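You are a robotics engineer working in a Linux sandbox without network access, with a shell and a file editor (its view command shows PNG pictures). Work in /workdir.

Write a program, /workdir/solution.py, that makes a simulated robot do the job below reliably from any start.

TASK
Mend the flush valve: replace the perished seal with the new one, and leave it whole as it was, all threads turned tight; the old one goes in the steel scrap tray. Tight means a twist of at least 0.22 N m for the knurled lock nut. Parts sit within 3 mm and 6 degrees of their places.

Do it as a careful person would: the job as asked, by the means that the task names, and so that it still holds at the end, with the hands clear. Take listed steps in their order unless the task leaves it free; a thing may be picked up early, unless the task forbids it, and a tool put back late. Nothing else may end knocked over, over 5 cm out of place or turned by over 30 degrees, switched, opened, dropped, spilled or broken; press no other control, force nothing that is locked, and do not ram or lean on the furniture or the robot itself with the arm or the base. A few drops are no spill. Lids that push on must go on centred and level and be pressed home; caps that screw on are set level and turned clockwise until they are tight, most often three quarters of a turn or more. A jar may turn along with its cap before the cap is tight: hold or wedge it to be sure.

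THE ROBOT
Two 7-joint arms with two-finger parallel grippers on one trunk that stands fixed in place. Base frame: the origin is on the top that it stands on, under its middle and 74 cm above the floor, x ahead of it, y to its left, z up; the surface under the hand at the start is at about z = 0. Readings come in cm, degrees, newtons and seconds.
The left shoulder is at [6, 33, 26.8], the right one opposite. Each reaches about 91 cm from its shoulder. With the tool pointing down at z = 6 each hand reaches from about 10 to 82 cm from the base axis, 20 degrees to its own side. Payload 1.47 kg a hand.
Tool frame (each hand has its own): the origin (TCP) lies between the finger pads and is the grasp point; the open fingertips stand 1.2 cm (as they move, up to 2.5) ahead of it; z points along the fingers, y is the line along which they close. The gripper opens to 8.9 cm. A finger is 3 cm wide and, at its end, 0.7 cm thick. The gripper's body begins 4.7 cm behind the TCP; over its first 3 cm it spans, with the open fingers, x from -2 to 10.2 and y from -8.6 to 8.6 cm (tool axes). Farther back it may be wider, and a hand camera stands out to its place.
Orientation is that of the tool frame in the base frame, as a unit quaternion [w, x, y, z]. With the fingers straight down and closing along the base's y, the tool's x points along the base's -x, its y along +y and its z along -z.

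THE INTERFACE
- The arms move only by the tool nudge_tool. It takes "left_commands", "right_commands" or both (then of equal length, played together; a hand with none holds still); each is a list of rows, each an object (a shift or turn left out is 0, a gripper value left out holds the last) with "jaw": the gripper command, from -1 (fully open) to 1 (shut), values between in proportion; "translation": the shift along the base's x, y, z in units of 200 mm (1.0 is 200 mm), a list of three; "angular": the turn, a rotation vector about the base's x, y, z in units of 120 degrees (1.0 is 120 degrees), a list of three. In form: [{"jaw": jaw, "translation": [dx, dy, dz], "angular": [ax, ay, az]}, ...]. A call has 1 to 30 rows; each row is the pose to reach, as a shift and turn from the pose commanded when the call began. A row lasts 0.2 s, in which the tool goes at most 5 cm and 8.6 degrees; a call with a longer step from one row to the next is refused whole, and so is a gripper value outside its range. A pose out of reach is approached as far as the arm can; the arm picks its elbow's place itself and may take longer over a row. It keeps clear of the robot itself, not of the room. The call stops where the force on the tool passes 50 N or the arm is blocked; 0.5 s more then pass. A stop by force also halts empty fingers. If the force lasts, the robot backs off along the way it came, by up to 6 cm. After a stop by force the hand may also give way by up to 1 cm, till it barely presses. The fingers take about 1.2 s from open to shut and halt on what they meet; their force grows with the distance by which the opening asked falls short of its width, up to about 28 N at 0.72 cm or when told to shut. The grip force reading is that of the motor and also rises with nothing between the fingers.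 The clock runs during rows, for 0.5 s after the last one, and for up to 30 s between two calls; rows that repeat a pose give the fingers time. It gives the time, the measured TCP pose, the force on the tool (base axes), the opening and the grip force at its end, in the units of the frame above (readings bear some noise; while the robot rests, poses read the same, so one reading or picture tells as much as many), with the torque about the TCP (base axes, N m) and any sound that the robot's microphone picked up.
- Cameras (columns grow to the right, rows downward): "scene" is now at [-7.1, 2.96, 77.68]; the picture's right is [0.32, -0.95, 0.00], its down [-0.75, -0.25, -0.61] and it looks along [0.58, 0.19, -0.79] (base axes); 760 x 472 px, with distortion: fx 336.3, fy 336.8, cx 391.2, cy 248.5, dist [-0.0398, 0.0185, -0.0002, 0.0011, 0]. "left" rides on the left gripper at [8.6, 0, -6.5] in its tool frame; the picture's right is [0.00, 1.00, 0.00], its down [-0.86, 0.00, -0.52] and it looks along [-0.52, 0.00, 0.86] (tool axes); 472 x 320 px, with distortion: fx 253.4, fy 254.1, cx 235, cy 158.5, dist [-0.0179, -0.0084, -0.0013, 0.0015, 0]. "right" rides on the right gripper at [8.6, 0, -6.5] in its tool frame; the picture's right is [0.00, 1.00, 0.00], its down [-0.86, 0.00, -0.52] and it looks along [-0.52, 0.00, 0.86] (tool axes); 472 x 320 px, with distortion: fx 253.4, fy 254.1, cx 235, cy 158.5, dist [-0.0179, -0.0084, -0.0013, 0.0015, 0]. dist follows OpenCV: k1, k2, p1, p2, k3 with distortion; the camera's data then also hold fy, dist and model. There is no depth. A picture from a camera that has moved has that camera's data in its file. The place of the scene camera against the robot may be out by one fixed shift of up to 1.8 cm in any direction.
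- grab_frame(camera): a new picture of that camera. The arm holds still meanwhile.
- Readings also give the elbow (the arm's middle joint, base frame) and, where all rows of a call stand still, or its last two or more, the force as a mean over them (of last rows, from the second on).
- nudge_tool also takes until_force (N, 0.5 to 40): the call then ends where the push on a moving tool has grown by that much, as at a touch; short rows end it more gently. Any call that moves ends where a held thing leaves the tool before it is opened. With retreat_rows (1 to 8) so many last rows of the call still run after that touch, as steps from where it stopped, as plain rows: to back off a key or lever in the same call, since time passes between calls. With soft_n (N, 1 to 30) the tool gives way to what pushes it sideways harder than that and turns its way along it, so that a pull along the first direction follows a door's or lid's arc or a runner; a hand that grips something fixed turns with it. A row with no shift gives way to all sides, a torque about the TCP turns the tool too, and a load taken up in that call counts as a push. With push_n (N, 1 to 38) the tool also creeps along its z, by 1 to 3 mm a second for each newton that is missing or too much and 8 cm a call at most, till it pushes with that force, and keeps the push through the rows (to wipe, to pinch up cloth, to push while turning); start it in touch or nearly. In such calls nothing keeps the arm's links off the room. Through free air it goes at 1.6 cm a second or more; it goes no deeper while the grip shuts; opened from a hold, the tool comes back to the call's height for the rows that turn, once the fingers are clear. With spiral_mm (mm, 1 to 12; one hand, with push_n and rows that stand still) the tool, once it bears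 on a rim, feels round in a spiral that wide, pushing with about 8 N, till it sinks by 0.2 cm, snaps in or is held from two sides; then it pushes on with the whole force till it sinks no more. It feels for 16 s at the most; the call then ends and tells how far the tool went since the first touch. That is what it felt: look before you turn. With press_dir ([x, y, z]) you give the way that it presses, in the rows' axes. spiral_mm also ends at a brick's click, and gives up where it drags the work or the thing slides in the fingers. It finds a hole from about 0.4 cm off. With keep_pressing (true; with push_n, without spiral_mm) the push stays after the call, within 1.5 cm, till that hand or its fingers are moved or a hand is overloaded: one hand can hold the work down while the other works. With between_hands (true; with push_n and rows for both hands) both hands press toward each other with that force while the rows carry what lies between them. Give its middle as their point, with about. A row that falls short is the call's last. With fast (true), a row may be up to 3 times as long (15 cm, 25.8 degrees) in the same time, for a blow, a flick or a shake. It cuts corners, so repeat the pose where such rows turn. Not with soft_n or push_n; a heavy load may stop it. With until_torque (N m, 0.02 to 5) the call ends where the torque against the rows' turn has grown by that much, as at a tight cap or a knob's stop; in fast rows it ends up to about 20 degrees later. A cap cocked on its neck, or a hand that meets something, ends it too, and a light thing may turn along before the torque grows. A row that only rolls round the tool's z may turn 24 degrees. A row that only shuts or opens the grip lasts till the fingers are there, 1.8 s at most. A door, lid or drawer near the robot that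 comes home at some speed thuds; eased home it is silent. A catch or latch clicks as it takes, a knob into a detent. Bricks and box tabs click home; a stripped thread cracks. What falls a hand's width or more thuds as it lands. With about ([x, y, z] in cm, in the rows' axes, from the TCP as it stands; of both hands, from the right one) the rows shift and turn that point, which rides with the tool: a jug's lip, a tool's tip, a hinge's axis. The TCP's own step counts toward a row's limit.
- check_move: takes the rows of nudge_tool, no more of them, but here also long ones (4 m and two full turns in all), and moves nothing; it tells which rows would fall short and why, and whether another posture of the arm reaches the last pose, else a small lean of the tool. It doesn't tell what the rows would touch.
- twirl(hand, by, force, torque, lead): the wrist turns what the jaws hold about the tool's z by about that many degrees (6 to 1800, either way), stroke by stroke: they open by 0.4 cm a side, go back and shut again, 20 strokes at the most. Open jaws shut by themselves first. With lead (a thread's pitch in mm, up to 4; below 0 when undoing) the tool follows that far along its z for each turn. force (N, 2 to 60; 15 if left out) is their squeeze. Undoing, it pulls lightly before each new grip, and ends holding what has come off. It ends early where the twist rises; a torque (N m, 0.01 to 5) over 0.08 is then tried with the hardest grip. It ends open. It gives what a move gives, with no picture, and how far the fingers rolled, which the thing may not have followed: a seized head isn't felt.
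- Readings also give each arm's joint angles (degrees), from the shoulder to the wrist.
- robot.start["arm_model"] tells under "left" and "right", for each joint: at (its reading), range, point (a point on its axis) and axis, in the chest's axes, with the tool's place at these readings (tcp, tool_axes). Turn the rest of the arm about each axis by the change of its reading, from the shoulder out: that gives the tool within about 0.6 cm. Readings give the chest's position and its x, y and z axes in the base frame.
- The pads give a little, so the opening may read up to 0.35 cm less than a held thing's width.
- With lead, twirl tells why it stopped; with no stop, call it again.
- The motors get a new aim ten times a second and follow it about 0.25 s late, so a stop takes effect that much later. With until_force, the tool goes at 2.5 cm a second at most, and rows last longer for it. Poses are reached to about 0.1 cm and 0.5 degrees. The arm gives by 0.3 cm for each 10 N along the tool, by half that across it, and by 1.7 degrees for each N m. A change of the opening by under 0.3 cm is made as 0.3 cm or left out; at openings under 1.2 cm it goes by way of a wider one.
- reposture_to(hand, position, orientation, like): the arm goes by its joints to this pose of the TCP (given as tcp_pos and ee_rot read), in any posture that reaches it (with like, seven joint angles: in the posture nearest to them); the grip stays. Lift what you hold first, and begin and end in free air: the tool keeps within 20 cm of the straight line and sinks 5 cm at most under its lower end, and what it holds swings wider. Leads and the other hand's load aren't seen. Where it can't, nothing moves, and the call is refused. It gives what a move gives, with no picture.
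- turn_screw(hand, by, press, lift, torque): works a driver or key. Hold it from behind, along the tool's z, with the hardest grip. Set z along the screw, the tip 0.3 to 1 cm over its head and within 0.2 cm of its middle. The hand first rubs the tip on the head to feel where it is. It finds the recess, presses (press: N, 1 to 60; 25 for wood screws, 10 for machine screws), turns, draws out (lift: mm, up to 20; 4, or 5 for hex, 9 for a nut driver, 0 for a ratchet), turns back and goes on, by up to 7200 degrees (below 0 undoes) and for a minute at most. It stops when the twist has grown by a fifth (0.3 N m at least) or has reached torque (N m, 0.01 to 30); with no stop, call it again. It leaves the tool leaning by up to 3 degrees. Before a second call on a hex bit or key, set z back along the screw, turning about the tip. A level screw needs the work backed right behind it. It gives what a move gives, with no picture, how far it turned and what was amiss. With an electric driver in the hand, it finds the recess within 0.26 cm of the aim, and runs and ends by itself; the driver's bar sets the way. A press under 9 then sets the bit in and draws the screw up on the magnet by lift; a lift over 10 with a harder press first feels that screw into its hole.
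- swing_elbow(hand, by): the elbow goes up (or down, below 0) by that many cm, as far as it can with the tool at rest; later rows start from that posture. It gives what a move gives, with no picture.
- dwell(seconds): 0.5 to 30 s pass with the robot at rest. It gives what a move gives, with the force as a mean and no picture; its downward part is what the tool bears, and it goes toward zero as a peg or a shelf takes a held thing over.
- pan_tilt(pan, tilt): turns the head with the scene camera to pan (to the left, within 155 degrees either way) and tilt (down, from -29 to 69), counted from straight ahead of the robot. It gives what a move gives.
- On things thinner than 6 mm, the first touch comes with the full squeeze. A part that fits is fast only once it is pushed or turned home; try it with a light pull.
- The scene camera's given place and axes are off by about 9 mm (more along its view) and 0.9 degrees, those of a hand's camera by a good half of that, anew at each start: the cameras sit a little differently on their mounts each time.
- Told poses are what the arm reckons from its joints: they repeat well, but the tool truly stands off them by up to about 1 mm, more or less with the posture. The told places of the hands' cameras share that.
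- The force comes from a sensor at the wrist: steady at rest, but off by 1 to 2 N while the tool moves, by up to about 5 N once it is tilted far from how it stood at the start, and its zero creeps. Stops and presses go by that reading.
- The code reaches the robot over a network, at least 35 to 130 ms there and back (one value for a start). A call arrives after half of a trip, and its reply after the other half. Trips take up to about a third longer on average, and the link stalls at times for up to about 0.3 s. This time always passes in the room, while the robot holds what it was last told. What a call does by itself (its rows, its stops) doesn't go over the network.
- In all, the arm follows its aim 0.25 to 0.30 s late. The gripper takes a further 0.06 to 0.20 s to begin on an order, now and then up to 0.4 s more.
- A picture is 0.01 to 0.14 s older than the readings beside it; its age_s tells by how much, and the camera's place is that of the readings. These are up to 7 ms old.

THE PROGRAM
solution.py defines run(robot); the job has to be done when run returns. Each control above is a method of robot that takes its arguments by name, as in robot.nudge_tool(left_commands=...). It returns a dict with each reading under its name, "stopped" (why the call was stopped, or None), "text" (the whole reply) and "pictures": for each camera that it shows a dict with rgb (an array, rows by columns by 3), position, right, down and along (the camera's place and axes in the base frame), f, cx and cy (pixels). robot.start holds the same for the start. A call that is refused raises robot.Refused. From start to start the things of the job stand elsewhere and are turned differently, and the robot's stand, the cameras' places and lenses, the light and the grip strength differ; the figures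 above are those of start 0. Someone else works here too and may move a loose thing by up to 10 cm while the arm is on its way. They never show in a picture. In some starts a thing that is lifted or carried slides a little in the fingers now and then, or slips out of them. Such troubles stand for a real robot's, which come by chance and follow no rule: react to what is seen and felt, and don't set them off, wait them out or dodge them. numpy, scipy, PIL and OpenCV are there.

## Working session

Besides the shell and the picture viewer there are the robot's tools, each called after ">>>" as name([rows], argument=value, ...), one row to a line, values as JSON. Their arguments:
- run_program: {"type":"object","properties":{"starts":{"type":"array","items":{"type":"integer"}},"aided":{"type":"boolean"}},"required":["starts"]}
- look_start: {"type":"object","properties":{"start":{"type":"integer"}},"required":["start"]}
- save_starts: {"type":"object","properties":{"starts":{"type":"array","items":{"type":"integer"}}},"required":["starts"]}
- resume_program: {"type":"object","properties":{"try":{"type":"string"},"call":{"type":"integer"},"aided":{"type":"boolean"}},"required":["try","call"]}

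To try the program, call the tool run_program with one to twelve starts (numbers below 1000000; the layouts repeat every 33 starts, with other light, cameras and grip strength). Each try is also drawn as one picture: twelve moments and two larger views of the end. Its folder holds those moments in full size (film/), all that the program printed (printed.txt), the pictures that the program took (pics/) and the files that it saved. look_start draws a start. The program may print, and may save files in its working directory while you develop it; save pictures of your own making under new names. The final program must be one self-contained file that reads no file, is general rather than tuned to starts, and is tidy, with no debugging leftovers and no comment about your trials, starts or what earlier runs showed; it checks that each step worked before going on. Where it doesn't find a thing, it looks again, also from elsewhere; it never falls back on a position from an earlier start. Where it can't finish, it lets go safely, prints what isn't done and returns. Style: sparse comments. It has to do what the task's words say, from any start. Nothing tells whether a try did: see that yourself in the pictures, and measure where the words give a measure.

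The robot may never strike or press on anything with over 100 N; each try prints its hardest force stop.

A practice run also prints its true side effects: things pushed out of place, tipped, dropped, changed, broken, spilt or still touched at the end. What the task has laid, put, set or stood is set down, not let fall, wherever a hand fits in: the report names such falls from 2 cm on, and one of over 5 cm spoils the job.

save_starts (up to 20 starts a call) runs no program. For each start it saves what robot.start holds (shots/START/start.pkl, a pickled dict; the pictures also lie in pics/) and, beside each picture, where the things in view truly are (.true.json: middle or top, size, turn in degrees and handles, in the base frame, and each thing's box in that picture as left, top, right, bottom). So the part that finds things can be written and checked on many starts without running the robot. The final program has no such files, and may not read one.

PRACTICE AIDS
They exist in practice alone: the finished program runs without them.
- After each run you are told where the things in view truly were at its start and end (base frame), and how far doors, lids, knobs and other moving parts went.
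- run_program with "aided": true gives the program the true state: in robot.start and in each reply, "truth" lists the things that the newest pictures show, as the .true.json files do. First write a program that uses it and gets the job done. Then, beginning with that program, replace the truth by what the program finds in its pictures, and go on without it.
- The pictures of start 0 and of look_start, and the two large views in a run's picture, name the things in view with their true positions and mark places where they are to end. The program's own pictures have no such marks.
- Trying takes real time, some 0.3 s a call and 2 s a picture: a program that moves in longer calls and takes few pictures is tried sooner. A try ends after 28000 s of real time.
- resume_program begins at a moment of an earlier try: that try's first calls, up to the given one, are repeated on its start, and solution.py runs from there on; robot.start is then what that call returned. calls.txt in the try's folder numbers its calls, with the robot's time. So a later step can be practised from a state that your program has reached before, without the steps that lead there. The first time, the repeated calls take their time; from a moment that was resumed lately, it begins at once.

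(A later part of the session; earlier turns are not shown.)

```bash
cd /workdir; cat src/c_*.py
```

```text
# Parts as stacked cylinders (radius, bottom, top, colour), at their heights in the whole valve.
BASE = [(4.65, 0.0, 1.2, "grey"), (2.1, 1.2, 3.2, None), (0.42, 3.2, 16.1, None)]
OLD_SEAL = [(2.35, 3.2, 3.7, "grey")]
NEW_SEAL = [(2.35, 3.2, 3.7, "red")]
TUBE = [(2.2, 3.7, 4.2, None), (2.15, 4.2, 7.8, "blue"), (1.2, 7.8, 12.7, "pale")]
HOUSING = [(2.9, 1.2, 5.5, None), (2.9, 5.5, 13.35, "pale"), (1.3, 13.35, 14.4, "pale")]
NUT = [(1.67, 14.4, 16.0, "dark")]
TRAY = (6.5, 5.5, 2.8)
ROD_TOP, PEG_SEAT, BOARD_TOP, TRAY_FLOOR = 16.1, 2.0, 0.8, 0.4


def standing(shape, z=0.0):
    drop = min(c[1] for c in shape) - z
    return [(r, z0 - drop, z1 - drop, colour) for r, z0, z1, colour in shape]


def body_of(shape):
    """The coloured cylinder by which a shape is picked out."""
    return max((c for c in shape if c[3] and c[0] > 1.5), key=lambda c: c[2])


def cast(shape, eye, rays, shrink=0.0):
    """Distance (in ray lengths) to the first cylinder hit, and that cylinder's index or -1."""
    a = rays[..., 0] ** 2 + rays[..., 1] ** 2 + 1e-9
    b = (eye[..., 0] * rays[..., 0] + eye[..., 1] * rays[..., 1]) / a
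    c = b * b - (eye[..., 0] ** 2 + eye[..., 1] ** 2) / a
    rise = np.where(np.abs(rays[..., 2]) < 1e-6, 1e-6, rays[..., 2])
    nearest, index = np.full(a.shape, np.inf), np.full(a.shape, -1)
    for i, (r, z0, z1, _) in enumerate(shape):
        half = np.sqrt(np.maximum(c + (r - shrink) ** 2 / a, 0))
        t0, t1 = (z0 + shrink - eye[..., 2]) / rise, (z1 - shrink - eye[..., 2]) / rise
        enter = np.maximum(-b - half, np.minimum(t0, t1))
        hit = (enter < np.minimum(-b + half, np.maximum(t0, t1))) & (enter < nearest)
        nearest, index = np.where(hit, enter, nearest), np.where(hit, i, index)
    return nearest, index


def ring(radius, z, count):
    a = (np.arange(count) + 0.5) * 2 * np.pi / count
    return np.column_stack([radius * np.cos(a), radius * np.sin(a), np.full(count, z)])


def hulls_of(shape):
    return [np.vstack([ring(r + 0.25, z0 - 0.2, 12), ring(r + 0.25, z1 + 0.2, 12)]) for r, z0, z1, _ in shape]


def grid_around(centre, reach, step):
    line = np.arange(-round(reach / step), round(reach / step) + 1) * step
    shifts = np.stack(np.meshgrid(line, line), -1).reshape(-1, 2)
    return np.asarray(centre)[:2] + shifts[norm(shifts) <= reach + 1e-6]


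class Palette:
    """A camera's colours, scaled so that grey things have yellowness 0 and the table top has 1."""

    def __init__(self):
        self.samples = np.zeros((0, 3))
        self.grey, self.wood = np.array([5.0, 0.0]), np.array([35.0, 0.08])
        self.tint, self.level = np.array([0.0, 0.0, 0.7]), 130.0

    def learn(self, image):
        if len(self.samples) > 40000:
            return
        pixels = image[3::6, 3::6].reshape(-1, 3)
        r, g, b = pixels.T
        usable = (g > 40) & (pixels.max(1) < 245) & (np.abs(r - g - 0.7 * (g - b)) < 22) & (g - b > -0.25 * g)
        self.samples = np.vstack([self.samples, pixels[usable]])
        r, g, b = self.samples.T
        terms, yellow = np.column_stack([np.ones(len(g)), g]), g - b
        if len(g) < 300:
            return
        grey, wood = (np.array([v, 0.0]) for v in np.percentile(yellow, [20, 97]))
        for width in (25, 20, 12, 8, 6):
            is_wood = yellow > terms @ (grey + wood) / 2
            near = np.abs(yellow - np.where(is_wood, terms @ wood, terms @ grey)) < width
            if min((near & is_wood).sum(), (near & ~is_wood).sum()) < 60:
                return
            grey, wood = (self.fit_line(g[near & side], yellow[near & side]) for side in (~is_wood, is_wood))
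        level = np.median(g[near & is_wood])
        if (wood - grey) @ [1, level] > 17:
            self.grey, self.wood, self.level = grey, wood, level
            self.tint = np.linalg.lstsq(np.column_stack([terms, yellow])[near], (r - g)[near], rcond=None)[0]

    @staticmethod
    def fit_line(x, y):
        slope = np.cov(x, y)[0, 1] / (x.var() + 150)
        return np.array([y.mean() - slope * x.mean(), slope])

    def classes(self, image):
        r, g, b = np.moveaxis(image, -1, 0)
        grey = self.grey[0] + self.grey[1] * g
        gap = np.maximum(self.wood[0] + self.wood[1] * g - grey, 15)
        yellow = (g - b - grey) / gap
        red = (r - g - self.tint[0] - self.tint[1] * g - self.tint[2] * (g - b)) / gap
        wood = (yellow > 0.62) & (red < 0.25)
        light = g / (np.median(g[wood]) if wood.mean() > 0.03 else self.level)
        plain = (np.abs(red) < 0.45) & (yellow > -0.75) & (yellow < 0.72)
        return {"wood": wood & (light > 0.25), "warm": (yellow > 0.36) & (red < 0.3) & (light > 0.25),
                "red": (red > 0.8) & (yellow > -0.3), "blue": yellow < -0.6,
                "dark": plain & (light < np.where(yellow < 0.1, 0.85, 0.55)), "grey": plain & (yellow < 0.5),
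                "pale": plain & (light > 0.5), "steel": (np.abs(red) < 0.45) & (yellow > -0.95) & (yellow < 0.3)}


class View:
    """A picture with its camera model; mount holds the camera's measured shift and turn on its bracket."""

    def __init__(self, picture, palette, mount, spheres=(), hulls=()):
        self.picture, self.mount = picture, mount
        self.told = np.array([picture["right"], picture["down"], picture["along"]], float)
        self.image = cv2.GaussianBlur(picture["rgb"].astype(np.float32), (0, 0), 0.8)
        palette.learn(self.image)
        self.classes = palette.classes(self.image)
        self.robot = np.full(self.image.shape[:2], 1e4, np.float32)
        self.backdrop = np.zeros(self.image.shape[:2], np.uint8)
        eye = self.eye()
        for *centre, radius in sorted(map(tuple, spheres), key=lambda s: -norm(s[:3] - eye)):
            ray = centre - eye
            u = np.cross(ray, [0.1, 0.2, 1.0])
            v = np.cross(ray, u)
            self.cover(self.robot, centre + ring(radius, 0, 12)[:, :2] @ [u / norm(u), v / norm(v)], norm(ray))
        for corners in hulls:
            self.cover(self.robot, corners, 0.0)

    def cover(self, mask, points, value):
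        uv = self.project(points)
        uv = uv[uv[:, 0] > -1e4]
        if len(uv) > 2:
            cv2.fillConvexPoly(mask, cv2.convexHull(uv.astype(np.int32)), float(value))

    def expect(self, things):
        for thing in things:
            for corners in hulls_of(thing.shape):
                self.cover(self.backdrop, at(thing.place, 0) + corners, 1)

    def eye(self, mount=None):
        return self.picture["position"] + (self.mount if mount is None else mount)[:3] @ self.told

    def project(self, points, mount=None):
        mount, pic = self.mount if mount is None else mount, self.picture
        local = (points - self.eye(mount)) @ (turn(mount[3:]) @ self.told).T
        depth = np.maximum(local[..., 2], 1e-3)
        x, y = local[..., 0] / depth, local[..., 1] / depth
        k1, k2, p1, p2, k3 = pic.get("dist", np.zeros(5))
        r2 = np.minimum(x * x + y * y, 4.0)
        gain = 1 + r2 * (k1 + r2 * (k2 + r2 * k3))
        uv = np.stack([pic["f"] * (x * gain + 2 * p1 * x * y + p2 * (r2 + 2 * x * x)) + pic["cx"],
                       pic.get("fy", pic["f"]) * (y * gain + 2 * p2 * x * y + p1 * (r2 + 2 * y * y)) + pic["cy"]], -1)
        uv[r2 >= 4.0] = -1e4
        return uv

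    def pixels(self, points):
        """Index of each point's pixel, and whether the point is in the picture and not behind the robot."""
        u, v = np.moveaxis(np.rint(self.project(points)).astype(int), -1, 0)
        rows, columns = self.robot.shape
        index = v.clip(0, rows - 1), u.clip(0, columns - 1)
        inside = (u == index[1]) & (v == index[0])
        return index, inside & (self.robot[index] > norm(points - self.eye()))

    def on_table(self, points):
        eye = self.eye()
        return eye + (points - eye) * eye[2] / (eye[2] - points[..., 2:])

    @staticmethod
    def colour_score(groups, seen):
        score, count = 0.0, 0
        for member, hits in groups:
            counted = member & seen
            total = member.sum(-1)
            doubt = 0.25 * (total - counted.sum(-1))
            share = ((hits * counted).sum(-1) + 0.3 * doubt) / (counted.sum(-1) + doubt + 1e-6)
            score, count = score + np.log(share + 0.02) * (total > 2), count + (total > 2)
        return np.exp(score / np.maximum(count, 1))

    def find(self, shape, poses):
        """Score from 0 to 1 for the shape in each pose, by its colours and the table around it."""
        eye, scores = self.eye(), np.zeros(len(poses))
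        if not len(poses):
            return scores
        r, z0, z1, key = body_of(shape)
        own, robot, backdrop = self.classes[key], self.robot < 1e4, self.backdrop > 0
        unsure = own & (robot | backdrop)
        clear = backdrop | self.classes["wood" if key == "pale" else "warm"]
        index, seen = self.pixels(posed(poses, ring(0.7 * r, (z0 + z1) / 2, 8)))
        chosen = np.flatnonzero((own[index] & seen).sum(1) >= 3)
        if len(chosen):
            halo = posed(poses[chosen], ring(max(c[0] for c in shape) + 1.5, shape[0][1], 8))
            chosen = chosen[clear[self.pixels(halo)[0]].sum(1) >= 2]
        if not len(chosen):
            return scores
        margin = max(0.8, 3.5 * np.median(norm(poses[chosen, :3] - eye)) / self.picture["f"])
        pattern = []
        for r, z0, z1, colour in shape:
            if colour:
                pattern += [ring(0.55 * r, z1, 8), ring(0.8 * r, z1, 16), ring(r + margin, z0, 16), ring(r + 2, z0, 12)]
                pattern += [ring(k, h, 10) for h in np.arange(z1, z0, -2.0) for k in (0.7 * r, r + margin)]
                pattern += [ring(0.7 * r, z1 + margin, 8), ring(0.7 * r, z0 - margin, 8)]
        pattern = np.vstack(pattern)
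        for part in np.array_split(chosen, len(chosen) // 2000 + 1):
            origin = (eye - poses[part, :3])[:, None] @ lean_axes(poses[part])
            label = cast(shape, origin, pattern - origin)[1]
            outside = cast(shape, origin, pattern - origin, -0.6 * margin)[1] < 0
            index, seen = self.pixels(posed(poses[part], pattern))
            seen &= ~(outside & (unsure | robot)[index])
            groups = [(np.isin(label, [i for i, c in enumerate(shape) if c[3] == colour]),
                       self.classes[colour][index] * (1 - 0.3 * unsure[index]))
                      for colour in {c[3] for c in shape if c[3]}]
            scores[part] = self.colour_score(groups + [(outside, clear[index])], seen)
        return scores

    def find_tray(self, places, room):
        """Best score, middle and turn of the steel tray among the places."""
        a, b, height = TRAY
        bases = np.column_stack([places, np.full(len(places), height)])
        index, seen = self.pixels(bases[:, None] + ring(3.5, 0, 8))
        halo = self.pixels(bases[:, None] + ring(11, 0, 12))[0]
        steel, table = self.classes["steel"], self.classes["warm"]
        bases = bases[((steel[index] & seen).sum(1) >= 6) & (table[halo].sum(1) >= 4)]
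        if not len(bases):
            return 0.0, None, 0.0
        square = ring(1, 0, 40)
        square /= np.abs(square).max(1, keepdims=True)
        yaws, scores = np.arange(0, 180, 10), []
        for yaw in yaws:
            inner, rim, outer = (square * [a + m, b + m, 0] @ turn(yaw * UP).T for m in (-3.0, -0.7, 0.9))
            facing = ((self.eye() - bases[:, None] - outer) * outer).sum(-1) > 0
            points = np.concatenate([bases[:, None] + np.vstack([inner[::2], rim]),
                                     bases[:, None] + outer - height * facing[..., None] * UP], 1)
            outside = np.broadcast_to(np.arange(100) >= 60, points.shape[:2])
            index, seen = self.pixels(points)
            seen &= ~outside | (room.beyond(self.on_table(points)) < -2.5)
            scores.append(self.colour_score([(~outside, steel[index]), (outside, table[index])], seen))
        scores = np.array(scores)
        best = scores.max(0)
        top = best.argmax()
        plateau = (best > best[top] - 0.02) & (norm(bases - bases[top]) < 3)
        return best[top] ** 2, bases[plateau, :2].mean(0), float(yaws[scores[:, top].argmax()])

    def outline(self, shape, pose):
        """Visible rims and flanks of the shape, as points in its own axes with their normals in the picture."""
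        eye = (self.eye() - pose[:3]) @ lean_axes(pose)
        points, tangents = [], []
        for r, z0, z1, colour in shape:
            for z in (z0, z1):
                if not any(c[0] == r and z in c[1:3] and c[1:3] != (z0, z1) for c in shape):
                    points.append(ring(r, z, 16 + int(16 * r)))
                    tangents.append(np.cross(UP, points[-1]) / r)
            for side in (-1, 1):
                a = np.arctan2(eye[1], eye[0]) + side * np.arccos(min(1, r / norm(eye[:2])))
                points.append(np.array([at([r * np.cos(a), r * np.sin(a)], z) for z in np.arange(z0 + 0.2, z1, 0.4)]))
                tangents.append(np.tile(UP, (len(points[-1]), 1)))
        points, tangents = np.vstack(points), np.vstack(tangents)
        keep = (cast(shape, eye, points - eye, 0.02)[0] > 1) & self.pixels(posed(pose, points))[1]
        points, tangents = points[keep], tangents[keep]
        along = self.project(posed(pose, points + 0.05 * tangents)) - self.project(posed(pose, points))
        return points, along[:, ::-1] * [1, -1] / (norm(along)[:, None] + 1e-9)

    def contrast(self, uv, normals):
        if not uv.size:
            return np.zeros(uv.shape[:-1])
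        ahead, behind = (cv2.remap(self.image, (uv + k * normals).astype(np.float32), None, cv2.INTER_LINEAR,
                                   borderMode=cv2.BORDER_REPLICATE) for k in (0.8, -0.8))
        step = ahead - behind
        mean = step.mean(-1, keepdims=True)
        return norm(mean + 2.5 * (step - mean)) / ((ahead + behind).mean(-1) / 2 + 60)

    def sharpness(self, shape, poses):
        """Score from 0 to 1 for how well the outline lies on edges, at poses close to each other."""
        points, normals = self.outline(shape, poses[len(poses) // 2])
        contrast = self.contrast(self.project(posed(poses, points)), normals)
        return np.tanh(contrast / 0.15).sum(1) / max(len(points), 20)

    def snap(self, shape, pose, reach):
        trials = poses_at(grid_around(pose, reach, 0.08), pose[2], pose[3:])
        return trials[self.sharpness(shape, trials).argmax()]

    def edges(self, shape, pose, reach):
        """Outline points with the nearest strong edge of each, and a weight."""
        points, normals = self.outline(shape, pose)
        uv, shifts = self.project(posed(pose, points)), np.arange(-reach, reach + 0.01, 0.2)
        contrast = self.contrast(uv[:, None] + shifts[:, None] * normals[:, None], normals[:, None])
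        peak = (contrast * (1 - 0.3 * (shifts / reach) ** 2)).argmax(1)
        weight = np.tanh(contrast.max(1) / 0.12) * (peak > 0) * (peak < len(shifts) - 1)
        return points, uv + shifts[peak, None] * normals, normals, weight


def peaks(poses, scores, least, count):
    found = []
    while len(found) < count and len(poses) and scores.max() > least:
        found.append(poses[scores.argmax()])
        scores = scores * (norm((poses - found[-1]) * [1, 1, 1, 0.05, 0.05]) > 3.5)
    return found


def likeness(views, shape, poses):
    scores = np.ones(len(poses))
    for view in views:
        scores[scores > 0] *= view.find(shape, poses[scores > 0]) ** (1 / len(views))
    return scores


def variants(guises, pose):
    """Each guise with either end first, its body where the first guise has it in this pose."""
    offsets = [np.mean(body_of(shape)[1:3]) for shape in guises]
    body = pose[:3] + offsets[0] * lean_axes(pose)[:, 2]
    return [(shape, np.concatenate([body - offset * lean_axes(end)[:, 2], end[3:]]))
            for end in (pose, end_for_end(pose)) for shape, offset in zip(guises, offsets)]


def fit_colours(views, shape, pose, random):
    spread = np.diag([1.0, 1.0, 1.0, 200.0, 200.0])
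    for count in range(6):
        poses = random.multivariate_normal(pose, spread, 250)
        best = poses[np.argsort(-likeness(views, shape, poses))[:25]]
        pose, spread = best.mean(0), 0.3 * spread + np.cov(best.T)
    return pose


def fit_edges(views, shape, pose, free, reaches, guesses=None):
    """Fits the outline to one camera's views; free picks what may change among the pose's and the mount's numbers."""
    mount = views[0].mount
    values = np.concatenate([pose, mount])
    for reach in reaches:
        found = [v.edges(shape, guess, reach) for v, guess in zip(views, guesses or [pose] * len(views))]

        def misfit(x):
            values[free] = x
            gaps = np.concatenate([w * ((v.project(posed(values[:5], points), values[5:]) - uv) * normals).sum(1)
                                   for v, (points, uv, normals, w) in zip(views, found)])
            return np.concatenate([gaps / (1 + gaps ** 2 / 0.5) ** 0.25, 3.0 * values[5:], 0.01 * (values[:5] - pose)])

        values[free] = optimize.least_squares(misfit, values[free], max_nfev=20, x_scale="jac").x
        pose, mount[:], guesses = values[:5].copy(), values[5:], None
    return pose, float(np.mean([v.sharpness(shape, pose[None]) for v in views]))


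def matches(view, shape, poses, count):
    """(colour score, sharpness, pose) for the likeliest of the poses, each drawn onto the edges near it."""
    found = []
    for pose in peaks(poses, view.find(shape, poses), 0.6, count):
        free = [0, 1, 3, 4] if pose[3:].any() else [0, 1]
        pose, sharpness = fit_edges([view], shape, view.snap(shape, pose, 1.2), free, (3, 2))
        found.append((view.find(shape, pose[None])[0], sharpness, pose))
    return found


def calibrate(views, shape, place):
    """Fits the camera's mount and the shape's place; tries several beginnings, since rims lie close together."""
    mount, fits = views[0].mount, []
    for down in (0.0, -0.6, 0.6):
        mount[:] = 0, down, 0, 0, 0, 0
        guesses = [v.snap(shape, poses_at(place), 1.8) for v in views]
        pose, score = fit_edges(views, shape, poses_at(place), [0, 1, 5, 6, 7, 8, 9, 10], (6, 4, 2.5, 2, 1.5), guesses)
        fits.append((score, pose[:2], mount.copy()))
    score, place, mount[:] = best_of(fits)
    return place, score
```

```bash
cd /workdir; cat src/d_*.py src/e_*.py
```

```text
class Thing:
    def __init__(self, name, shape, place=None):
        self.name, self.shape, self.place = name, shape, place
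        self.just_found = False

    @property
    def top(self):
        return max(c[2] for c in self.shape)

    @property
    def bottom(self):
        return min(c[1] for c in self.shape)

    @property
    def radius(self):
        return max(c[0] for c in self.shape)

    def gap(self, spheres):
        """Room between the spheres and the thing, leaving out its flat foot."""
        out, gaps = norm(spheres[..., :2] - self.place), np.full(spheres.shape[:-1], 100.0)
        for r, _, z1, _ in self.shape:
            if z1 > 1.3:
                gaps = np.minimum(gaps, np.hypot(np.maximum(out - r, 0), np.maximum(spheres[..., 2] - z1, 0)))
        return gaps - spheres[..., 3]


class Part(Thing):
    """A piece of the valve; the pads take it at the height middle, with the hand at one of the pitches."""

    def __init__(self, name, seated, width, middle, pitches):
        super().__init__(name, standing(seated))
        self.seated, self.seat, self.length = seated, min(c[1] for c in seated), self.top
        self.width, self.middle, self.pitches = width, middle, pitches
        self.thin = self.length < 1
        self.spread = width + (1.3 if self.thin else 2.0)
        self.azimuth = self.azimuth_at_valve = self.onward = None
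        self.facing = np.zeros(3)
        self.guises = [standing(seated, -self.length / 2)]
        self.grasp(pitches[0])

    def grasp(self, pitch, flush=False):
        """Sets the TCP hold above the underside and behind the axis; flush fingers end level with the underside."""
        sine, cosine = np.sin(np.radians(pitch)), np.cos(np.radians(pitch))
        self.pitch, self.flush = pitch, flush
        self.hold, self.behind = self.middle + 1.25 * sine, 1.25 * cosine
        if flush:
            self.hold = finger_depth(self.width, pitch)
            self.behind = tip_ahead(self.width) * cosine - FINGER_CORNER * np.clip(4 * cosine, -1, 1) * sine

    def in_tool(self, points):
        return (points - [-self.behind, 0, self.hold]) @ hand_axes(0.0, self.pitch)

    def spheres(self):
        rows = [(z, r) for r, z0, z1, _ in standing(self.seated) for z in np.arange(min(z0 + r / 2, z1), z1 + 0.01, 2.5)]
        heights, radii = np.array(rows).T
        return np.column_stack([self.in_tool(heights[:, None] * UP), radii + 0.2])

    def hulls(self):
        return [self.in_tool(corners) for corners in hulls_of(standing(self.seated))]


def disc(radius):
    line = np.arange(-int(radius), int(radius) + 1)
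    return np.hypot(*np.meshgrid(line, line)) <= radius


class Room:
    """The table's outline, and a height map of all on it that the hand cameras haven't seen to be bare top."""

    CELL, LAYERS = 1.5, 19

    def __init__(self):
        self.cells = np.stack(np.meshgrid(np.arange(-81, 120, self.CELL), np.arange(-120, 120, self.CELL),
                                          indexing="ij"), -1)
        self.wood = np.zeros(self.cells.shape[:2], bool)
        self.looked = np.zeros_like(self.wood)
        self.known = np.zeros_like(self.wood)
        self.empty = np.zeros(self.wood.shape + (self.LAYERS,), bool)
        self.centre, self.sides, self.half = np.zeros(2), np.eye(2), np.array([30.0, 45.0])
        self.back, self.distance, self.bare, self.bulky = np.zeros(2), None, None, None

    def floor_points(self, mask):
        return np.column_stack([self.cells[mask], np.zeros(mask.sum())])

    def outline(self, views):
        everywhere, covered = np.ones_like(self.wood), np.zeros_like(self.wood)
        for view in views:
            index, seen = view.pixels(self.floor_points(everywhere))
            self.wood |= (view.classes["wood"][index] & seen).reshape(self.wood.shape)
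            covered |= seen.reshape(self.wood.shape)
        labels, count = ndimage.label(ndimage.binary_dilation(ndimage.binary_opening(self.wood, disc(2)), disc(3)))
        near = np.bincount(labels[norm(self.cells) < 45], minlength=count + 1)[1:]
        if not near.any():
            raise Failed("the table top can't be seen")
        top = self.wood & (labels == near.argmax() + 1)
        centre, size, angle = cv2.minAreaRect(self.cells[top].astype(np.float32))
        self.centre, self.half, self.sides = np.array(centre), np.array(size) / 2, turn(angle * UP)[:2, :2]
        # A wall may stand close behind the long side where the bulky things are kept.
        across = self.sides[:, self.half.argmin()]
        clutter = self.cells[covered & ~self.wood & (self.beyond(self.cells) < -3)]
        self.back = across * np.sign(((clutter - self.centre) @ across).sum())

    def beyond(self, points):
        return (np.abs((points[..., :2] - self.centre) @ self.sides) - self.half).max(-1)

    def carve(self, view, valve):
        todo = (self.beyond(self.cells) < 4) & ~self.empty.all(-1)
        points = self.floor_points(todo)[:, None] + np.arange(self.LAYERS)[:, None] * self.CELL * UP
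        index, seen = view.pixels(points)
        rays = view.eye() - points
        seen &= rays[..., 2] > 0.5 * norm(rays)
        wood = cv2.morphologyEx(view.classes["wood"].astype(np.uint8), cv2.MORPH_OPEN, np.ones((5, 5), np.uint8))
        self.empty[todo] |= seen & (wood[index] > 0)
        seen, rays = seen[:, 0], rays[:, 0]
        if valve.place is not None:
            seen &= cast(valve.shape, view.eye() - at(valve.place, 0), -rays, -1.5)[1] < 0
        self.looked[todo] |= seen & (rays[:, 2] > 0.7 * norm(rays))

    def explain(self, place, radius):
        self.known |= norm(self.cells - place[:2]) < radius

    def unclear(self):
        return (self.beyond(self.cells) < -2) & ~self.empty[..., 0] & ~self.known

    def settle(self):
        unclear = self.unclear()
        cores = ndimage.binary_opening(unclear & self.looked, disc(1.5)) | ndimage.binary_opening(unclear, disc(4))
        solid = unclear & ndimage.binary_dilation(cores, disc(2))
        solid |= ndimage.binary_closing(solid, disc(2)) & ~self.known
        layers = np.where(self.empty.all(-1), 0, self.LAYERS - np.argmin(self.empty[..., ::-1], -1))
        height = layers * (solid | (self.beyond(self.cells) > 12))
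        self.distance = self.CELL * (ndimage.distance_transform_edt(
            np.arange(self.LAYERS + 8) >= height[..., None]).astype(np.float32) - 0.5)
        self.bare = self.CELL * ndimage.distance_transform_edt(self.empty[..., 0] & ~solid)
        self.bulky = ndimage.binary_erosion(solid & self.looked, disc(2))

    def is_open(self, places):
        index = np.rint((places - self.cells[0, 0]) / self.CELL).astype(int).clip(0, np.array(self.bulky.shape) - 1)
        return (self.beyond(places) < 1) & ~self.bulky[tuple(index.T)]

    def gap(self, spheres):
        index = (spheres[..., :3] - at(self.cells[0, 0], self.CELL / 2)) / self.CELL
        above = self.CELL * np.maximum(index[..., 2] - self.distance.shape[2] + 1, 0)
        things = ndimage.map_coordinates(self.distance, np.moveaxis(index, -1, 0), order=1, mode="nearest") + above
        wall = self.half.min() + 11 - (spheres[..., :2] - self.centre) @ self.back
        return np.minimum(things, wall) - spheres[..., 3]


def sphere_gap(a, b):
    """Least gap from any sphere of a (..., m, 4) to any of b (..., n, 4)."""
    square = (a[..., :3] ** 2).sum(-1)[..., None] + (b[..., :3] ** 2).sum(-1)[..., None, :] \
        - 2 * a[..., :3] @ np.swapaxes(b[..., :3], -1, -2)
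    return (np.sqrt(np.maximum(square, 0)) - a[..., 3, None] - b[..., None, :, 3]).min((-1, -2))


class Way:
    """A checked run of hand poses at one azimuth, with the postures that the arm will take."""

    def __init__(self, azimuth, postures, cost):
        self.azimuth, self.postures, self.cost = azimuth, postures, cost


class Rig:
    """Readings, pictures, straight moves and planned travel of both arms."""

    def __init__(self, robot):
        self.robot, self.state = robot, dict(robot.start)
        self.arms = {hand: Kinematics(robot.start, hand) for hand in HANDS}
        self.palettes = {camera: Palette() for camera in HANDS + ("scene",)}
        self.mounts = {camera: np.zeros(6) for camera in self.palettes}
        self.room, self.things = Room(), []
        self.hand, self.load = "left", None
        self.aims = {hand: (self.position(hand), self.axes(hand)) for hand in HANDS}
        self.random = np.random.default_rng(0)

    def call(self, control, **arguments):
        reply = getattr(self.robot, control)(**arguments)
        self.state.update(reply)
        return reply

    def read(self, name, hand=None):
        return np.array(self.state[f"{hand or self.hand}_{name}"], float)

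    def position(self, hand=None):
        return self.read("tcp_pos", hand)

    def axes(self, hand=None):
        return from_quat(self.read("ee_rot", hand))

    def posture(self, hand=None):
        return self.read("joint angles", hand)

    def opening(self, hand=None):
        return float(self.read("opening", hand))

    def push(self):
        return self.read("force")[2]

    def give(self, force):
        return self.arms[self.hand].give(self.posture()) @ force

    @property
    def aim(self):
        return self.aims[self.hand][0]

    def note_aim(self, position, axes, stopped):
        """Rows count from the commanded pose, which is the one asked for unless the arm didn't get there."""
        yielded = self.give(self.read("force")) * (not stopped)
        if stopped or norm(self.position() - position) > 0.3 + 1.3 * norm(yielded) \
                or norm(turn_between(axes, self.axes())) > 3.5:
            position, axes = self.position() - yielded * (norm(self.read("force")) > 5), self.axes()
        self.aims[self.hand] = position, axes

    def body(self, hand):
        return self.arms[hand].spheres(self.posture(hand), self.opening(hand))

    def other(self):
        return HANDS[1 - HANDS.index(self.hand)]

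    def view(self, camera, picture):
        spheres = [MAST[:-2]] + [self.body(hand)[:len(LINKS) if hand == camera else None] for hand in HANDS]
        hulls = []
        if camera != "scene":
            hulls = finger_hulls(self.opening(camera))
            if self.load and camera == self.hand:
                hulls += self.load.hulls()
            hulls = [self.position(camera) + hull @ self.axes(camera).T for hull in hulls]
        return View(picture, self.palettes[camera], self.mounts[camera], np.vstack(spheres), hulls)

    def look(self, camera=None):
        camera = camera or self.hand
        return self.view(camera, self.call("grab_frame", camera=camera)["pictures"][camera])

    def rows(self, rows, **options):
        """Plays (shift, turn, opening or None) rows; tells whether the call was stopped."""
        commands = []
        for shift, rotation, width in rows:
            commands.append({"translation": (np.ones(3) * shift / 20).tolist(),
                             "angular": (np.ones(3) * rotation / 120).tolist()})
            if width is not None:
                commands[-1]["jaw"] = float(np.clip(1 - 2 * width / 8.9, -1, 1))
        stopped = bool(self.call("nudge_tool", **{self.hand + "_commands": commands}, **options)["stopped"])
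        self.note_aim(self.aim + rows[-1][0], turn(np.ones(3) * rows[-1][1]) @ self.aims[self.hand][1], stopped)
        return stopped

    def grip(self, width):
        self.rows([(0, 0, width)])

    def move(self, position, axes=None, width=None, step=4.0, **options):
        shift = position - self.aim
        rotation = np.zeros(3) if axes is None else turn_between(self.aims[self.hand][1], axes)
        count = int(np.clip(np.ceil(max(norm(shift) / step, norm(rotation) / 8.0)), 1, 30))
        return self.rows([(shift * k / count, rotation * k / count, width) for k in range(1, count + 1)], **options)

    def go_to_height(self, z, **options):
        return self.move(at(self.aim, z), **options)

    def clearance(self, q, opening, skip=(), alone=False):
        """For each posture the least room to spare, and how far the arm stands out over the table's edge."""
        arm = self.arms[self.hand]
        spheres = arm.spheres(q, opening)
        moving, outer = spheres[..., 5:, :], spheres[..., 17:, :]
        lowest = (moving[..., :-4, 2] - moving[..., :-4, 3]).min(-1)
        if self.load:
            p, r = arm.pose(q)
            held = self.load.spheres()
            centres = p[..., None, :] + held[:, :3] @ np.swapaxes(r, -1, -2)
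            held = np.concatenate([centres, np.broadcast_to(held[:, 3:], centres.shape[:-1] + (1,))], -1)
            moving, outer = np.concatenate([moving, held], -2), np.concatenate([outer, held], -2)
        overhang = (self.room.beyond(moving) + moving[..., 3]).max(-1)
        gaps = [8 * lowest, 28 - overhang, self.room.gap(moving[..., 3:, :]).min(-1) - 1.0,
                np.minimum(q - arm.low, arm.high - q).min(-1) - 4,
                sphere_gap(moving, MAST) - 1.2, sphere_gap(outer, spheres[..., :9, :]) - 0.8,
                sphere_gap(moving, self.body(self.other())[:5 if alone else None]) - 3.0]
        gaps += [thing.gap(moving).min(-1) - 0.8 for thing in self.things if thing not in skip]
        return np.min(gaps, 0), overhang

    def reach(self, points, axes):
        """Postures for the poses, with the elbow upright and swung to either side: (pose numbers, postures)."""
        arm = self.arms[self.hand]
        wrist = points - 24.7 * axes[..., 2] - arm.shoulder
        seeds = np.tile([0.0, -10, 0, 110, 0, 80, 0], (len(points), 1))
        seeds[:, 0] = arm.side * np.degrees(np.arctan2(wrist[:, 1], wrist[:, 0]))
        seeds[:, 6] = turn_between(np.swapaxes(axes, 1, 2), np.swapaxes(arm.pose(seeds)[1], 1, 2))[:, 2] * arm.side
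        upright = arm.solve(seeds, points, axes, 14, swivel=0.0)[0]
        swung = np.vstack([upright + [-s, 0, s, 0, 0, 0, 0] for s in (0, -35, 35)])
        q, good = arm.solve(swung, np.tile(points, (3, 1)), np.tile(axes, (3, 1, 1)), 12)
        q[:, 6] = wrap(q[:, 6])
        return np.flatnonzero(good) % len(points), q[good]

    def ways(self, keys, azimuths, opening, skip=(), alone=False, spin=np.eye(3)):
        """Ways through keys of (point, distance behind it, distance aside, pitch), cheapest first."""
        arm, azimuths = self.arms[self.hand], np.asarray(azimuths, float)
        keys = np.array([[*point, *rest] for point, *rest in keys])
        steps = [keys[0]]
        for a, b in zip(keys, keys[1:]):
            count = int(np.ceil(max(norm(b[:5] - a[:5]) / 4.5, abs(b[5] - a[5]) / 12, 1)))
            steps += list(np.linspace(a, b, count + 1)[1:])

        def poses(step):
            points = step[:3] - step[3] * heading(azimuths) + step[4] * heading(azimuths + 90)
            return points, spin @ hand_axes(azimuths, step[5])

        index, q = self.reach(*poses(steps[0])) if len(azimuths) else ([], None)
        if not len(index):
            return []
        azimuths, postures, good = azimuths[index], [q], np.ones(len(q), bool)
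        for step in steps[1:]:
            q, reached = arm.solve(q, *poses(step), 6)
            good &= reached & (np.abs(q - postures[-1]).max(1) < 35) & (q[:, 3] > 25)
            postures.append(q)
        postures = np.stack(postures, 1)
        gap, overhang = self.clearance(postures, opening, skip, alone)
        gap = gap.min(1)
        cost = 6 * (4 - np.minimum(gap, 4)) + 30 * (gap < 0) + 0.25 * np.maximum(overhang.max(1) - 8, 0) \
            + np.abs(postures[:, 0] - self.posture()).max(1) / 50 + np.abs(postures[:, 0, 2]) / 20
        return [Way(azimuths[i], postures[i], cost[i]) for i in np.argsort(cost) if good[i] and gap[i] > -0.7]

    def roll_room(self, q, sign, opening, skip, alone=False):
        """How far the hand can roll about the vertical from each of the postures q."""
        arm, postures, good = self.arms[self.hand], [q], [np.ones(len(q), bool)]
        p, r = arm.pose(q)
        while good[-1].any():
            angle = sign * 10.0 * len(postures)
            q, reached = arm.solve(q, p, turn(angle * UP) @ r, 3)
            postures.append(q)
            # The arm may leave more of the roll to its last joint than this solution does.
            wrist = 0.4 * q[:, 6] + 0.6 * (postures[0][:, 6] - angle * arm.side)
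            swing = np.abs(q - postures[0])[:, :6].max(1)
            good.append(good[-1] & reached & (wrist * sign * arm.side > -170) & (swing < 45))
        postures, good = np.array(postures), np.array(good)
        gap = np.full(good.shape, -np.inf)
        gap[good] = self.clearance(postures[good], opening, skip, alone)[0]
        return 10.0 * (np.argmax(gap < np.minimum(0, gap[0] - 0.05), 0) - 1)

    def waypoints(self, ends):
        """Postures above the two ends, and others strewn between those."""
        arm, raised, levels = self.arms[self.hand], ends, []
        points, axes = arm.pose(ends)
        for z in (14, 20, 27, 35, 42, 50):
            lifted, good = arm.solve(raised, np.maximum(points, [-1e3, -1e3, z]), axes, 15)
            raised = np.where(good[:, None], lifted, raised)
            levels.append(raised)
        pairs = np.array(levels)[self.random.integers(0, len(levels), 500)]
        strewn = pairs[:, 0] + self.random.uniform(0, 1, (500, 1)) * (pairs[:, 1] - pairs[:, 0])
        strewn += self.random.normal(0, [16, 16, 16, 16, 12, 12, 35], strewn.shape)
        return np.vstack([np.unique(np.vstack(levels).round(), axis=0), strewn])

    def route(self, goal):
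        """The quickest chain of straight joint moves that keeps clear, or None."""
        arm, opening = self.arms[self.hand], self.opening()
        ends = np.array([self.posture(), goal])
        needed = min(self.clearance(ends, opening)[0].min() - 0.15, 1.5)
        flattest = max(arm.pose(ends)[1][:, 2, 2].max() + 0.15, -0.5)

        def passable(a, b):
            line = np.linspace(a, b, int(np.abs(b - a).max() / 3) + 2)
            p, r = arm.pose(line)
            if p[:, 2].min() < min(p[0, 2], p[-1, 2]) - 3 or r[:, 2, 2].max() > flattest:
                return False
            return self.clearance(line, opening)[0].min() >= needed

        if passable(*ends):
            return [goal]
        nodes = self.waypoints(ends)
        usable = (self.clearance(nodes, opening)[0] > needed + 0.1) & (arm.pose(nodes)[1][:, 2, 2] < flattest - 0.1)
        nodes = np.vstack([ends, nodes[usable][:90]])
        apart = np.abs(nodes[:, None] - nodes)
        cost = 40 + apart.max(-1) + 0.1 * apart.sum(-1)
        cost[0, 1] = cost[1, 0] = 0
        checked = set()
        for attempt in range(1200):
            before = csgraph.dijkstra(cost, indices=1, return_predecessors=True)[1]
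            if before[0] < 0:
                return None
            path = [0]
            while path[-1] != 1:
                path.append(before[path[-1]])
            for i, k in sorted(set(zip(path, path[1:])) - checked):
                if not passable(nodes[i], nodes[k]):
                    cost[i, k] = cost[k, i] = 0
                    break
                checked.add((i, k))
            else:
                return list(nodes[path[1:]])
        return None

    def travel(self, goal):
        """Goes to a posture by the joints; tells whether it got there."""
        arm, route = self.arms[self.hand], self.route(goal)
        if route is None:
            return False
        while route:
            start = self.posture()
            p = arm.pose(np.linspace(start, route[0], 9))[0]
            if norm(p - np.linspace(p[0], p[-1], 9)).max() > 17:
                route.insert(0, (start + route[0]) / 2)
                continue
            q = route.pop(0)
            if np.abs(q - start).max() < 0.5:
                continue
            p, r = arm.pose(q)
            try:
                reply = self.call("reposture_to", hand=self.hand, position=p.tolist(), orientation=to_quat(r),
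                                  like=q.tolist())
            except self.robot.Refused:
                if np.abs(q - start).max() < 20:
                    return False
                route[:0] = [(start + q) / 2, q]
                continue
            self.note_aim(p, r, bool(reply["stopped"]))
            self.check_load()
            if reply["stopped"] or norm(self.position() - p) > 1.0:
                return False
        return True

    def enter(self, ways):
        for way in ways[:6]:
            if self.travel(way.postures[0]):
                return way
        return None

    def check_load(self):
        if self.load and self.opening() < self.load.width - 0.7:
            part, self.load = self.load, None
            part.place = self.position()[:2]
            raise Setback(f"the {part.name} slipped out of the fingers")
```

```bash
cd /workdir; cat src/f_*.py src/g_*.py
```

```text
AROUND = np.arange(0.0, 360.0, 15.0)
LIKELY, SURE = 0.8, 0.88


class Survey(Rig):
    """Finds the valve, the new seal and the tray, and maps what stands around them."""

    def __init__(self, robot):
        super().__init__(robot)
        self.valve = Thing("valve", BASE + HOUSING + NUT)
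        self.spare = Part("new seal", NEW_SEAL, 4.68, 0.71, (50.0,))
        self.spare.shape = standing(NEW_SEAL, PEG_SEAT)
        self.board = Thing("seal board", [(7.8, 0.0, 0.9, None), (2.0, 0.9, 2.8, None)])
        self.tray = Thing("scrap tray", [(np.hypot(*TRAY[:2]), 0.0, TRAY[2], None)])
        self.tray_yaw = 0.0
        self.score = {self.valve: 0.0, self.spare: 0.0, self.tray: 0.0}
        self.seen_close = set()

    def footings(self):
        return np.vstack([MAST[:4]] + [self.body(hand)[:2] for hand in HANDS])

    def places_for(self, thing, step):
        sure = self.score[thing] > 0.94
        places = grid_around(thing.place, 12, step) if sure else grid_around(self.room.centre, norm(self.room.half), step)
        taken = [(foot[:2], foot[3]) for foot in self.footings()]
        taken += [(t.place, t.radius) for t, score in self.score.items() if t is not thing and score > 0.94]
        free = self.room.beyond(places) < -2
        for place, radius in taken:
            free &= norm(places - place) > radius
        return places[free]

    def spot(self, view, close):
        """Notes the things that a picture shows; a hand camera places them better than the scene camera."""
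        for thing, best in self.score.items():
            if best > 0.94 and (thing in self.seen_close or not close):
                continue
            yaw = self.tray_yaw
            if thing is self.tray:
                score, place, yaw = view.find_tray(self.places_for(thing, 1.0), self.room)
            else:
                found = matches(view, thing.shape, poses_at(self.places_for(thing, 0.5)), 3)
                found = [(colour * min(sharpness + 0.15, 1), pose[:2]) for colour, sharpness, pose in found]
                score, place = best_of(found + [(0.0, None)])
            if score < 0.5:
                continue
            same = best > 0 and norm(place - thing.place) < 8
            if same and score > LIKELY and close != (thing in self.seen_close):
                better = close
            else:
                better = score > best
            if better:
                thing.place, self.tray_yaw = place, yaw
                self.seen_close -= {thing}
                self.seen_close |= {thing} if close and score > LIKELY else set()
            if better or same:
                self.score[thing] = max(score, best)

    def chart(self):
        for foot in self.footings():
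            self.room.explain(foot, foot[3] + 1.5)
        for thing, score in self.score.items():
            if score > LIKELY:
                self.room.explain(thing.place, thing.radius + (1.0 if thing in self.seen_close else 3.0))
        self.room.settle()

    def raise_hands(self):
        for self.hand in HANDS:
            if self.aim[2] < 35:
                self.go_to_height(36.0)

    def high_postures(self, pitch, azimuths):
        shoulder = self.arms[self.hand].shoulder
        places = np.vstack([shoulder[:2] + ring(r, 0, n)[:, :2] for r, n in ((24, 12), (38, 16), (52, 20))])
        places = places[self.room.beyond(places) < -3]
        points = np.repeat(np.column_stack([places, np.full(len(places), 38.0)]), len(azimuths), 0)
        q = self.reach(points, hand_axes(np.tile(azimuths, len(places)), pitch))[1]
        return q[(np.abs(q[:, 2]) < 3) & (np.abs(q[:, 0]) < 150)]

    def lookouts(self, postures, points, weights):
        """(worth, posture) for this hand: how much of the wanted table its camera would see from there."""
        arm = self.arms[self.hand]
        gap, overhang = self.clearance(postures, self.opening())
        limit = max(self.clearance(self.posture(), self.opening())[1], 16)
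        bodies, found = np.vstack([MAST, self.body(self.other())]), []
        for q in postures[(gap > 1.5) & (overhang <= limit)]:
            p, r = arm.pose(q)
            eye = p + r @ [8.6, 0, -6.5]
            rays = (points - eye) / norm(points - eye)[:, None]
            across, down, along = (rays @ r @ [[0, -0.86, -0.52], [1, 0, 0], [0, -0.52, 0.86]]).T
            seen = (np.abs(across) < 0.85 * along) & (down > -0.58 * along) & (down < 0.2 * along) & (rays[:, 2] < -0.74)
            spheres = np.vstack([bodies, arm.spheres(q, 8.9)[:len(LINKS)]])
            ahead = rays[seen] @ (spheres[:, :3] - eye).T
            hidden = (ahead > 0) & (((spheres[:, :3] - eye) ** 2).sum(1) - ahead ** 2 < (spheres[:, 3] + 0.5) ** 2)
            seconds = 3 + np.abs(q - self.posture()).max() / 50
            area = weights[seen][~hidden.any(1)].sum()
            found.append((area / seconds, area, self.hand, q))
        return found

    def wanted(self):
        """Table cells worth a look, and the worth of each in square centimetres."""
        room = self.room
        unseen = room.unclear() & ~room.looked
        weight = float(min(self.score.values()) < SURE) * ~room.wood
        for thing, score in self.score.items():
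            if score > 0:
                distance = norm(room.cells - thing.place)
                weight += (distance < (24 if thing is self.tray else 33)) * (score > LIKELY)
                weight += 3.0 * (distance < 7) * (thing not in self.seen_close)
        unseen[1::2], unseen[:, 1::2] = False, False
        unseen &= weight > 0
        return room.floor_points(unseen), weight[unseen] * (2 * room.CELL) ** 2

    def survey(self):
        views = [(camera, self.view(camera, picture)) for camera, picture in self.robot.start["pictures"].items()]
        self.raise_hands()
        pan = self.state["head pan, tilt"][0]
        for pan in np.array([110, 0, -110]) * (1 if pan > 0 else -1):
            self.call("pan_tilt", pan=float(pan), tilt=58.0 if pan else 48.0)
            views.append(("scene", self.look("scene")))
        self.room.outline([view for camera, view in views if camera == "scene"])
        for camera, view in views:
            self.spot(view, camera != "scene")
        for camera, view in views:
            if camera != "scene":
                self.room.carve(view, self.valve)
        postures = {}
        for self.hand in HANDS:
            postures[self.hand] = self.high_postures(102.0, AROUND[::4])
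        for attempt in range(16):
            self.room.known[:] = False
            self.chart()
            missing = [thing.name for thing, score in self.score.items() if score < LIKELY]
            points, weights = self.wanted()
            options = []
            for self.hand in HANDS:
                options += [o for o in self.lookouts(postures[self.hand], points, weights) if o[1] > 70]
            if not options and missing:
                self.room.looked[:] = False
                continue
            for _, _, self.hand, q in sorted(options, key=lambda o: -o[0])[:8]:
                postures[self.hand] = postures[self.hand][np.abs(postures[self.hand] - q).max(1) > 1]
                if self.travel(q):
                    view = self.look()
                    self.spot(view, True)
                    self.room.carve(view, self.valve)
                    break
            else:
                break
        missing = [thing.name for thing, score in self.score.items() if score < LIKELY]
        if missing:
            raise Failed("not found: " + ", ".join(missing))
        self.room.known[:] = False
        self.chart()


class Seeker(Survey):
    """Measures things from close by, and looks for those that have been moved or have fallen."""

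    def open_places(self, thing, centre, reach, step):
        places = grid_around(centre, reach, step)
        free = self.room.is_open(places)
        taken = [(foot[:2], foot[3] + 1) for foot in self.footings()]
        taken += [(t.place, min(t.radius, 2.9) + 1) for t in self.things if t not in (thing, self.board, self.tray)]
        for place, radius in taken:
            free &= norm(places - place) > radius
        return places[free]

    def others(self, thing):
        return [t for t in self.things if t is not thing and t is not self.board]

    def in_tray(self, poses):
        return (np.abs((poses[..., :2] - self.tray.place) @ turn(self.tray_yaw * UP)[:2, :2]) < TRAY[:2]).all(-1)

    def locate(self, thing, view=None, reach=13.0):
        """Looks for a standing thing around its last known place and measures where it stands."""
        view = view or self.look()
        if thing is self.tray:
            score, place, yaw = view.find_tray(self.open_places(thing, thing.place, reach, 0.6), self.room)
            if score > 0.7:
                thing.place, self.tray_yaw = place, yaw
            return score > 0.7
        view.expect(self.others(thing))
        poses = poses_at(self.open_places(thing, thing.place, reach, 0.4))
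        best = least = 0.55 if view.mount.any() else 0.42
        for colour, sharpness, pose in matches(view, thing.shape, poses, 3):
            if colour * sharpness > best:
                best, thing.place = colour * sharpness, pose[:2]
        return best > least

    def face(self, place):
        x, y, z = at(place, 0) - self.robot.start["pictures"]["scene"]["position"]
        tilt = np.degrees(np.arctan2(-z, np.hypot(x, y)))
        self.call("pan_tilt", pan=float(np.clip(np.degrees(np.arctan2(y, x)), -150, 150)), tilt=float(min(tilt, 68)))

    def scout(self, near, count):
        """Yields views of the table from high up, first those that show most around the place."""
        points = poses_at(self.open_places(None, near, 50, 3.0))[:, :3]
        points = np.vstack([points, at(near, 0) + ring(2, 8, 8)])
        weights = np.exp(-norm(points[:, :2] - near) / 9)
        postures = self.high_postures(102.0, AROUND[::3])
        for attempt in range(count):
            for option in sorted(self.lookouts(postures, points, weights), key=lambda o: -o[0])[:8]:
                postures = postures[np.abs(postures - option[3]).max(1) > 1]
                if self.travel(option[3]):
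                    view = self.look()
                    weights[view.pixels(points[:, None] + ring(4, 2, 6))[1].all(1)] *= 0.08
                    yield view
                    break

    def close_views(self, place, top):
        views, azimuths = [], AROUND[::2]
        for count in range(2):
            for above, behind, pitch in ((9, 0, 90), (18, 0, 90), (12, 6, 65), (20, 12, 60)):
                way = self.enter(self.ways([(at(place, top + above), behind, 0.0, pitch)], azimuths, self.opening()))
                if way:
                    views.append(self.look())
                    azimuths = azimuths[np.abs(wrap(azimuths - way.azimuth)) > (80 if pitch == 90 else 50)]
                    break
        return views

    def search(self, thing):
        for view in self.scout(thing.place, 6):
            if self.locate(thing, view, 24.0):
                thing.just_found = True
                return
        raise Setback(f"the {thing.name} can't be found")

    def resting_poses(self, part, centre, reach):
        """Sets of poses: standing on the table, lying on it, sitting on the rod, hanging on it."""
        half, places = part.length / 2, self.open_places(part, centre, reach, 0.6 if part.length < 2 else 1.0)
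        kinds = [poses_at(places, half)]
        if not part.thin:
            azimuths = range(0, 180, 30) if half < 1 else range(0, 360, 20)
            kinds.append(np.vstack([poses_at(places, part.radius, 90 * heading(a)[:2]) for a in azimuths]))
        for poses in kinds:
            poses[:, 2] += TRAY_FLOOR * self.in_tray(poses) + BOARD_TOP * (norm(poses[:, :2] - self.board.place) < 5.8)
        if part.seated is not OLD_SEAL and norm(self.valve.place - centre) < reach:
            heights = np.arange(part.seat, ROD_TOP + 0.5, 0.5) + half
            kinds.append(np.array([poses_at(self.valve.place, z) for z in heights]))
            if half > 1:
                kinds.append(poses_at(self.valve.place, 13) + self.random.uniform(-1, 1, (12000, 5)) * [6, 6, 6, 70, 70])
        return kinds

    def sightings(self, part, view):
        """Poses in which the part may show in the picture, the likeliest first."""
        found = []
        for poses in self.resting_poses(part, part.place, 45.0):
            found += [(colour * sharpness - 0.003 * norm(pose[:2] - part.place), pose) for colour, sharpness, pose
                      in matches(view, part.guises[0], poses[view.pixels(poses[:, :3])[1]], 6)]
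        return sorted(found, key=lambda sighting: -sighting[0])

    def fit_part(self, part, views, centre):
        """The pose of the part's middle that best explains the views: (score, pose, guise)."""
        first, trials, fits = part.guises[0], [], [(0.0, None, None)]
        for poses in self.resting_poses(part, centre, 10.0):
            for rank, rest in enumerate(peaks(poses, likeness(views, first, poses), 0.4, 4)):
                level = not rest[3:].any()
                trials.append((first, views[0].snap(first, rest, 1.2), [0, 1] if level else [0, 1, 3, 4]))
                starts = [(first, rest)] if level or rank or part.length < 4 else variants(part.guises, rest)
                if len(views) > 1:
                    trials += [(shape, fit_colours(views, shape, pose, self.random), [0, 1, 2, 3, 4])
                               for shape, pose in starts]
                else:
                    trials += [(shape, pose, [0, 1, 3, 4]) for shape, pose in starts[1:]]
        for shape, pose, free in trials:
            pose, sharpness = fit_edges(views, shape, pose, free, (8, 5, 3, 2))
            fits.append((sharpness * likeness(views, shape, pose[None])[0] + 0.05 * (len(free) == 2), pose, shape))
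        return best_of(fits)

    def hunt(self, part):
        """Looks for a part that may stand, lie or lean anywhere; gives its pose, or None, and its guise."""
        dismissed = []
        for view in self.scout(part.place, 8):
            view.expect(self.others(part))
            guesses = [pose for score, pose in self.sightings(part, view)
                       if score > 0.4 and sum(norm(pose[:2] - place) < 4 for place in dismissed) < 2]
            for guess in guesses[:1]:
                size = np.hypot(part.radius, part.length / 2)
                self.things.append(Thing(part.name, [(size, 0.0, max(guess[2] + size, part.length), None)], guess[:2]))
                views = self.close_views(guess, self.things[-1].top)
                self.things.pop()
                for close in views:
                    close.expect(self.others(part))
                score, pose, guise = self.fit_part(part, views, guess[:2]) if views else (0, None, None)
                # The tray's walls hide much of what has fallen into it.
                boxed = score and self.in_tray(pose) and norm(part.place - self.tray.place) < 16
                if score > (0.45 if boxed else 0.72 if part.length < 2 else 0.58):
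                    return pose, guise
                dismissed.append(guess[:2])
        return None, None
```

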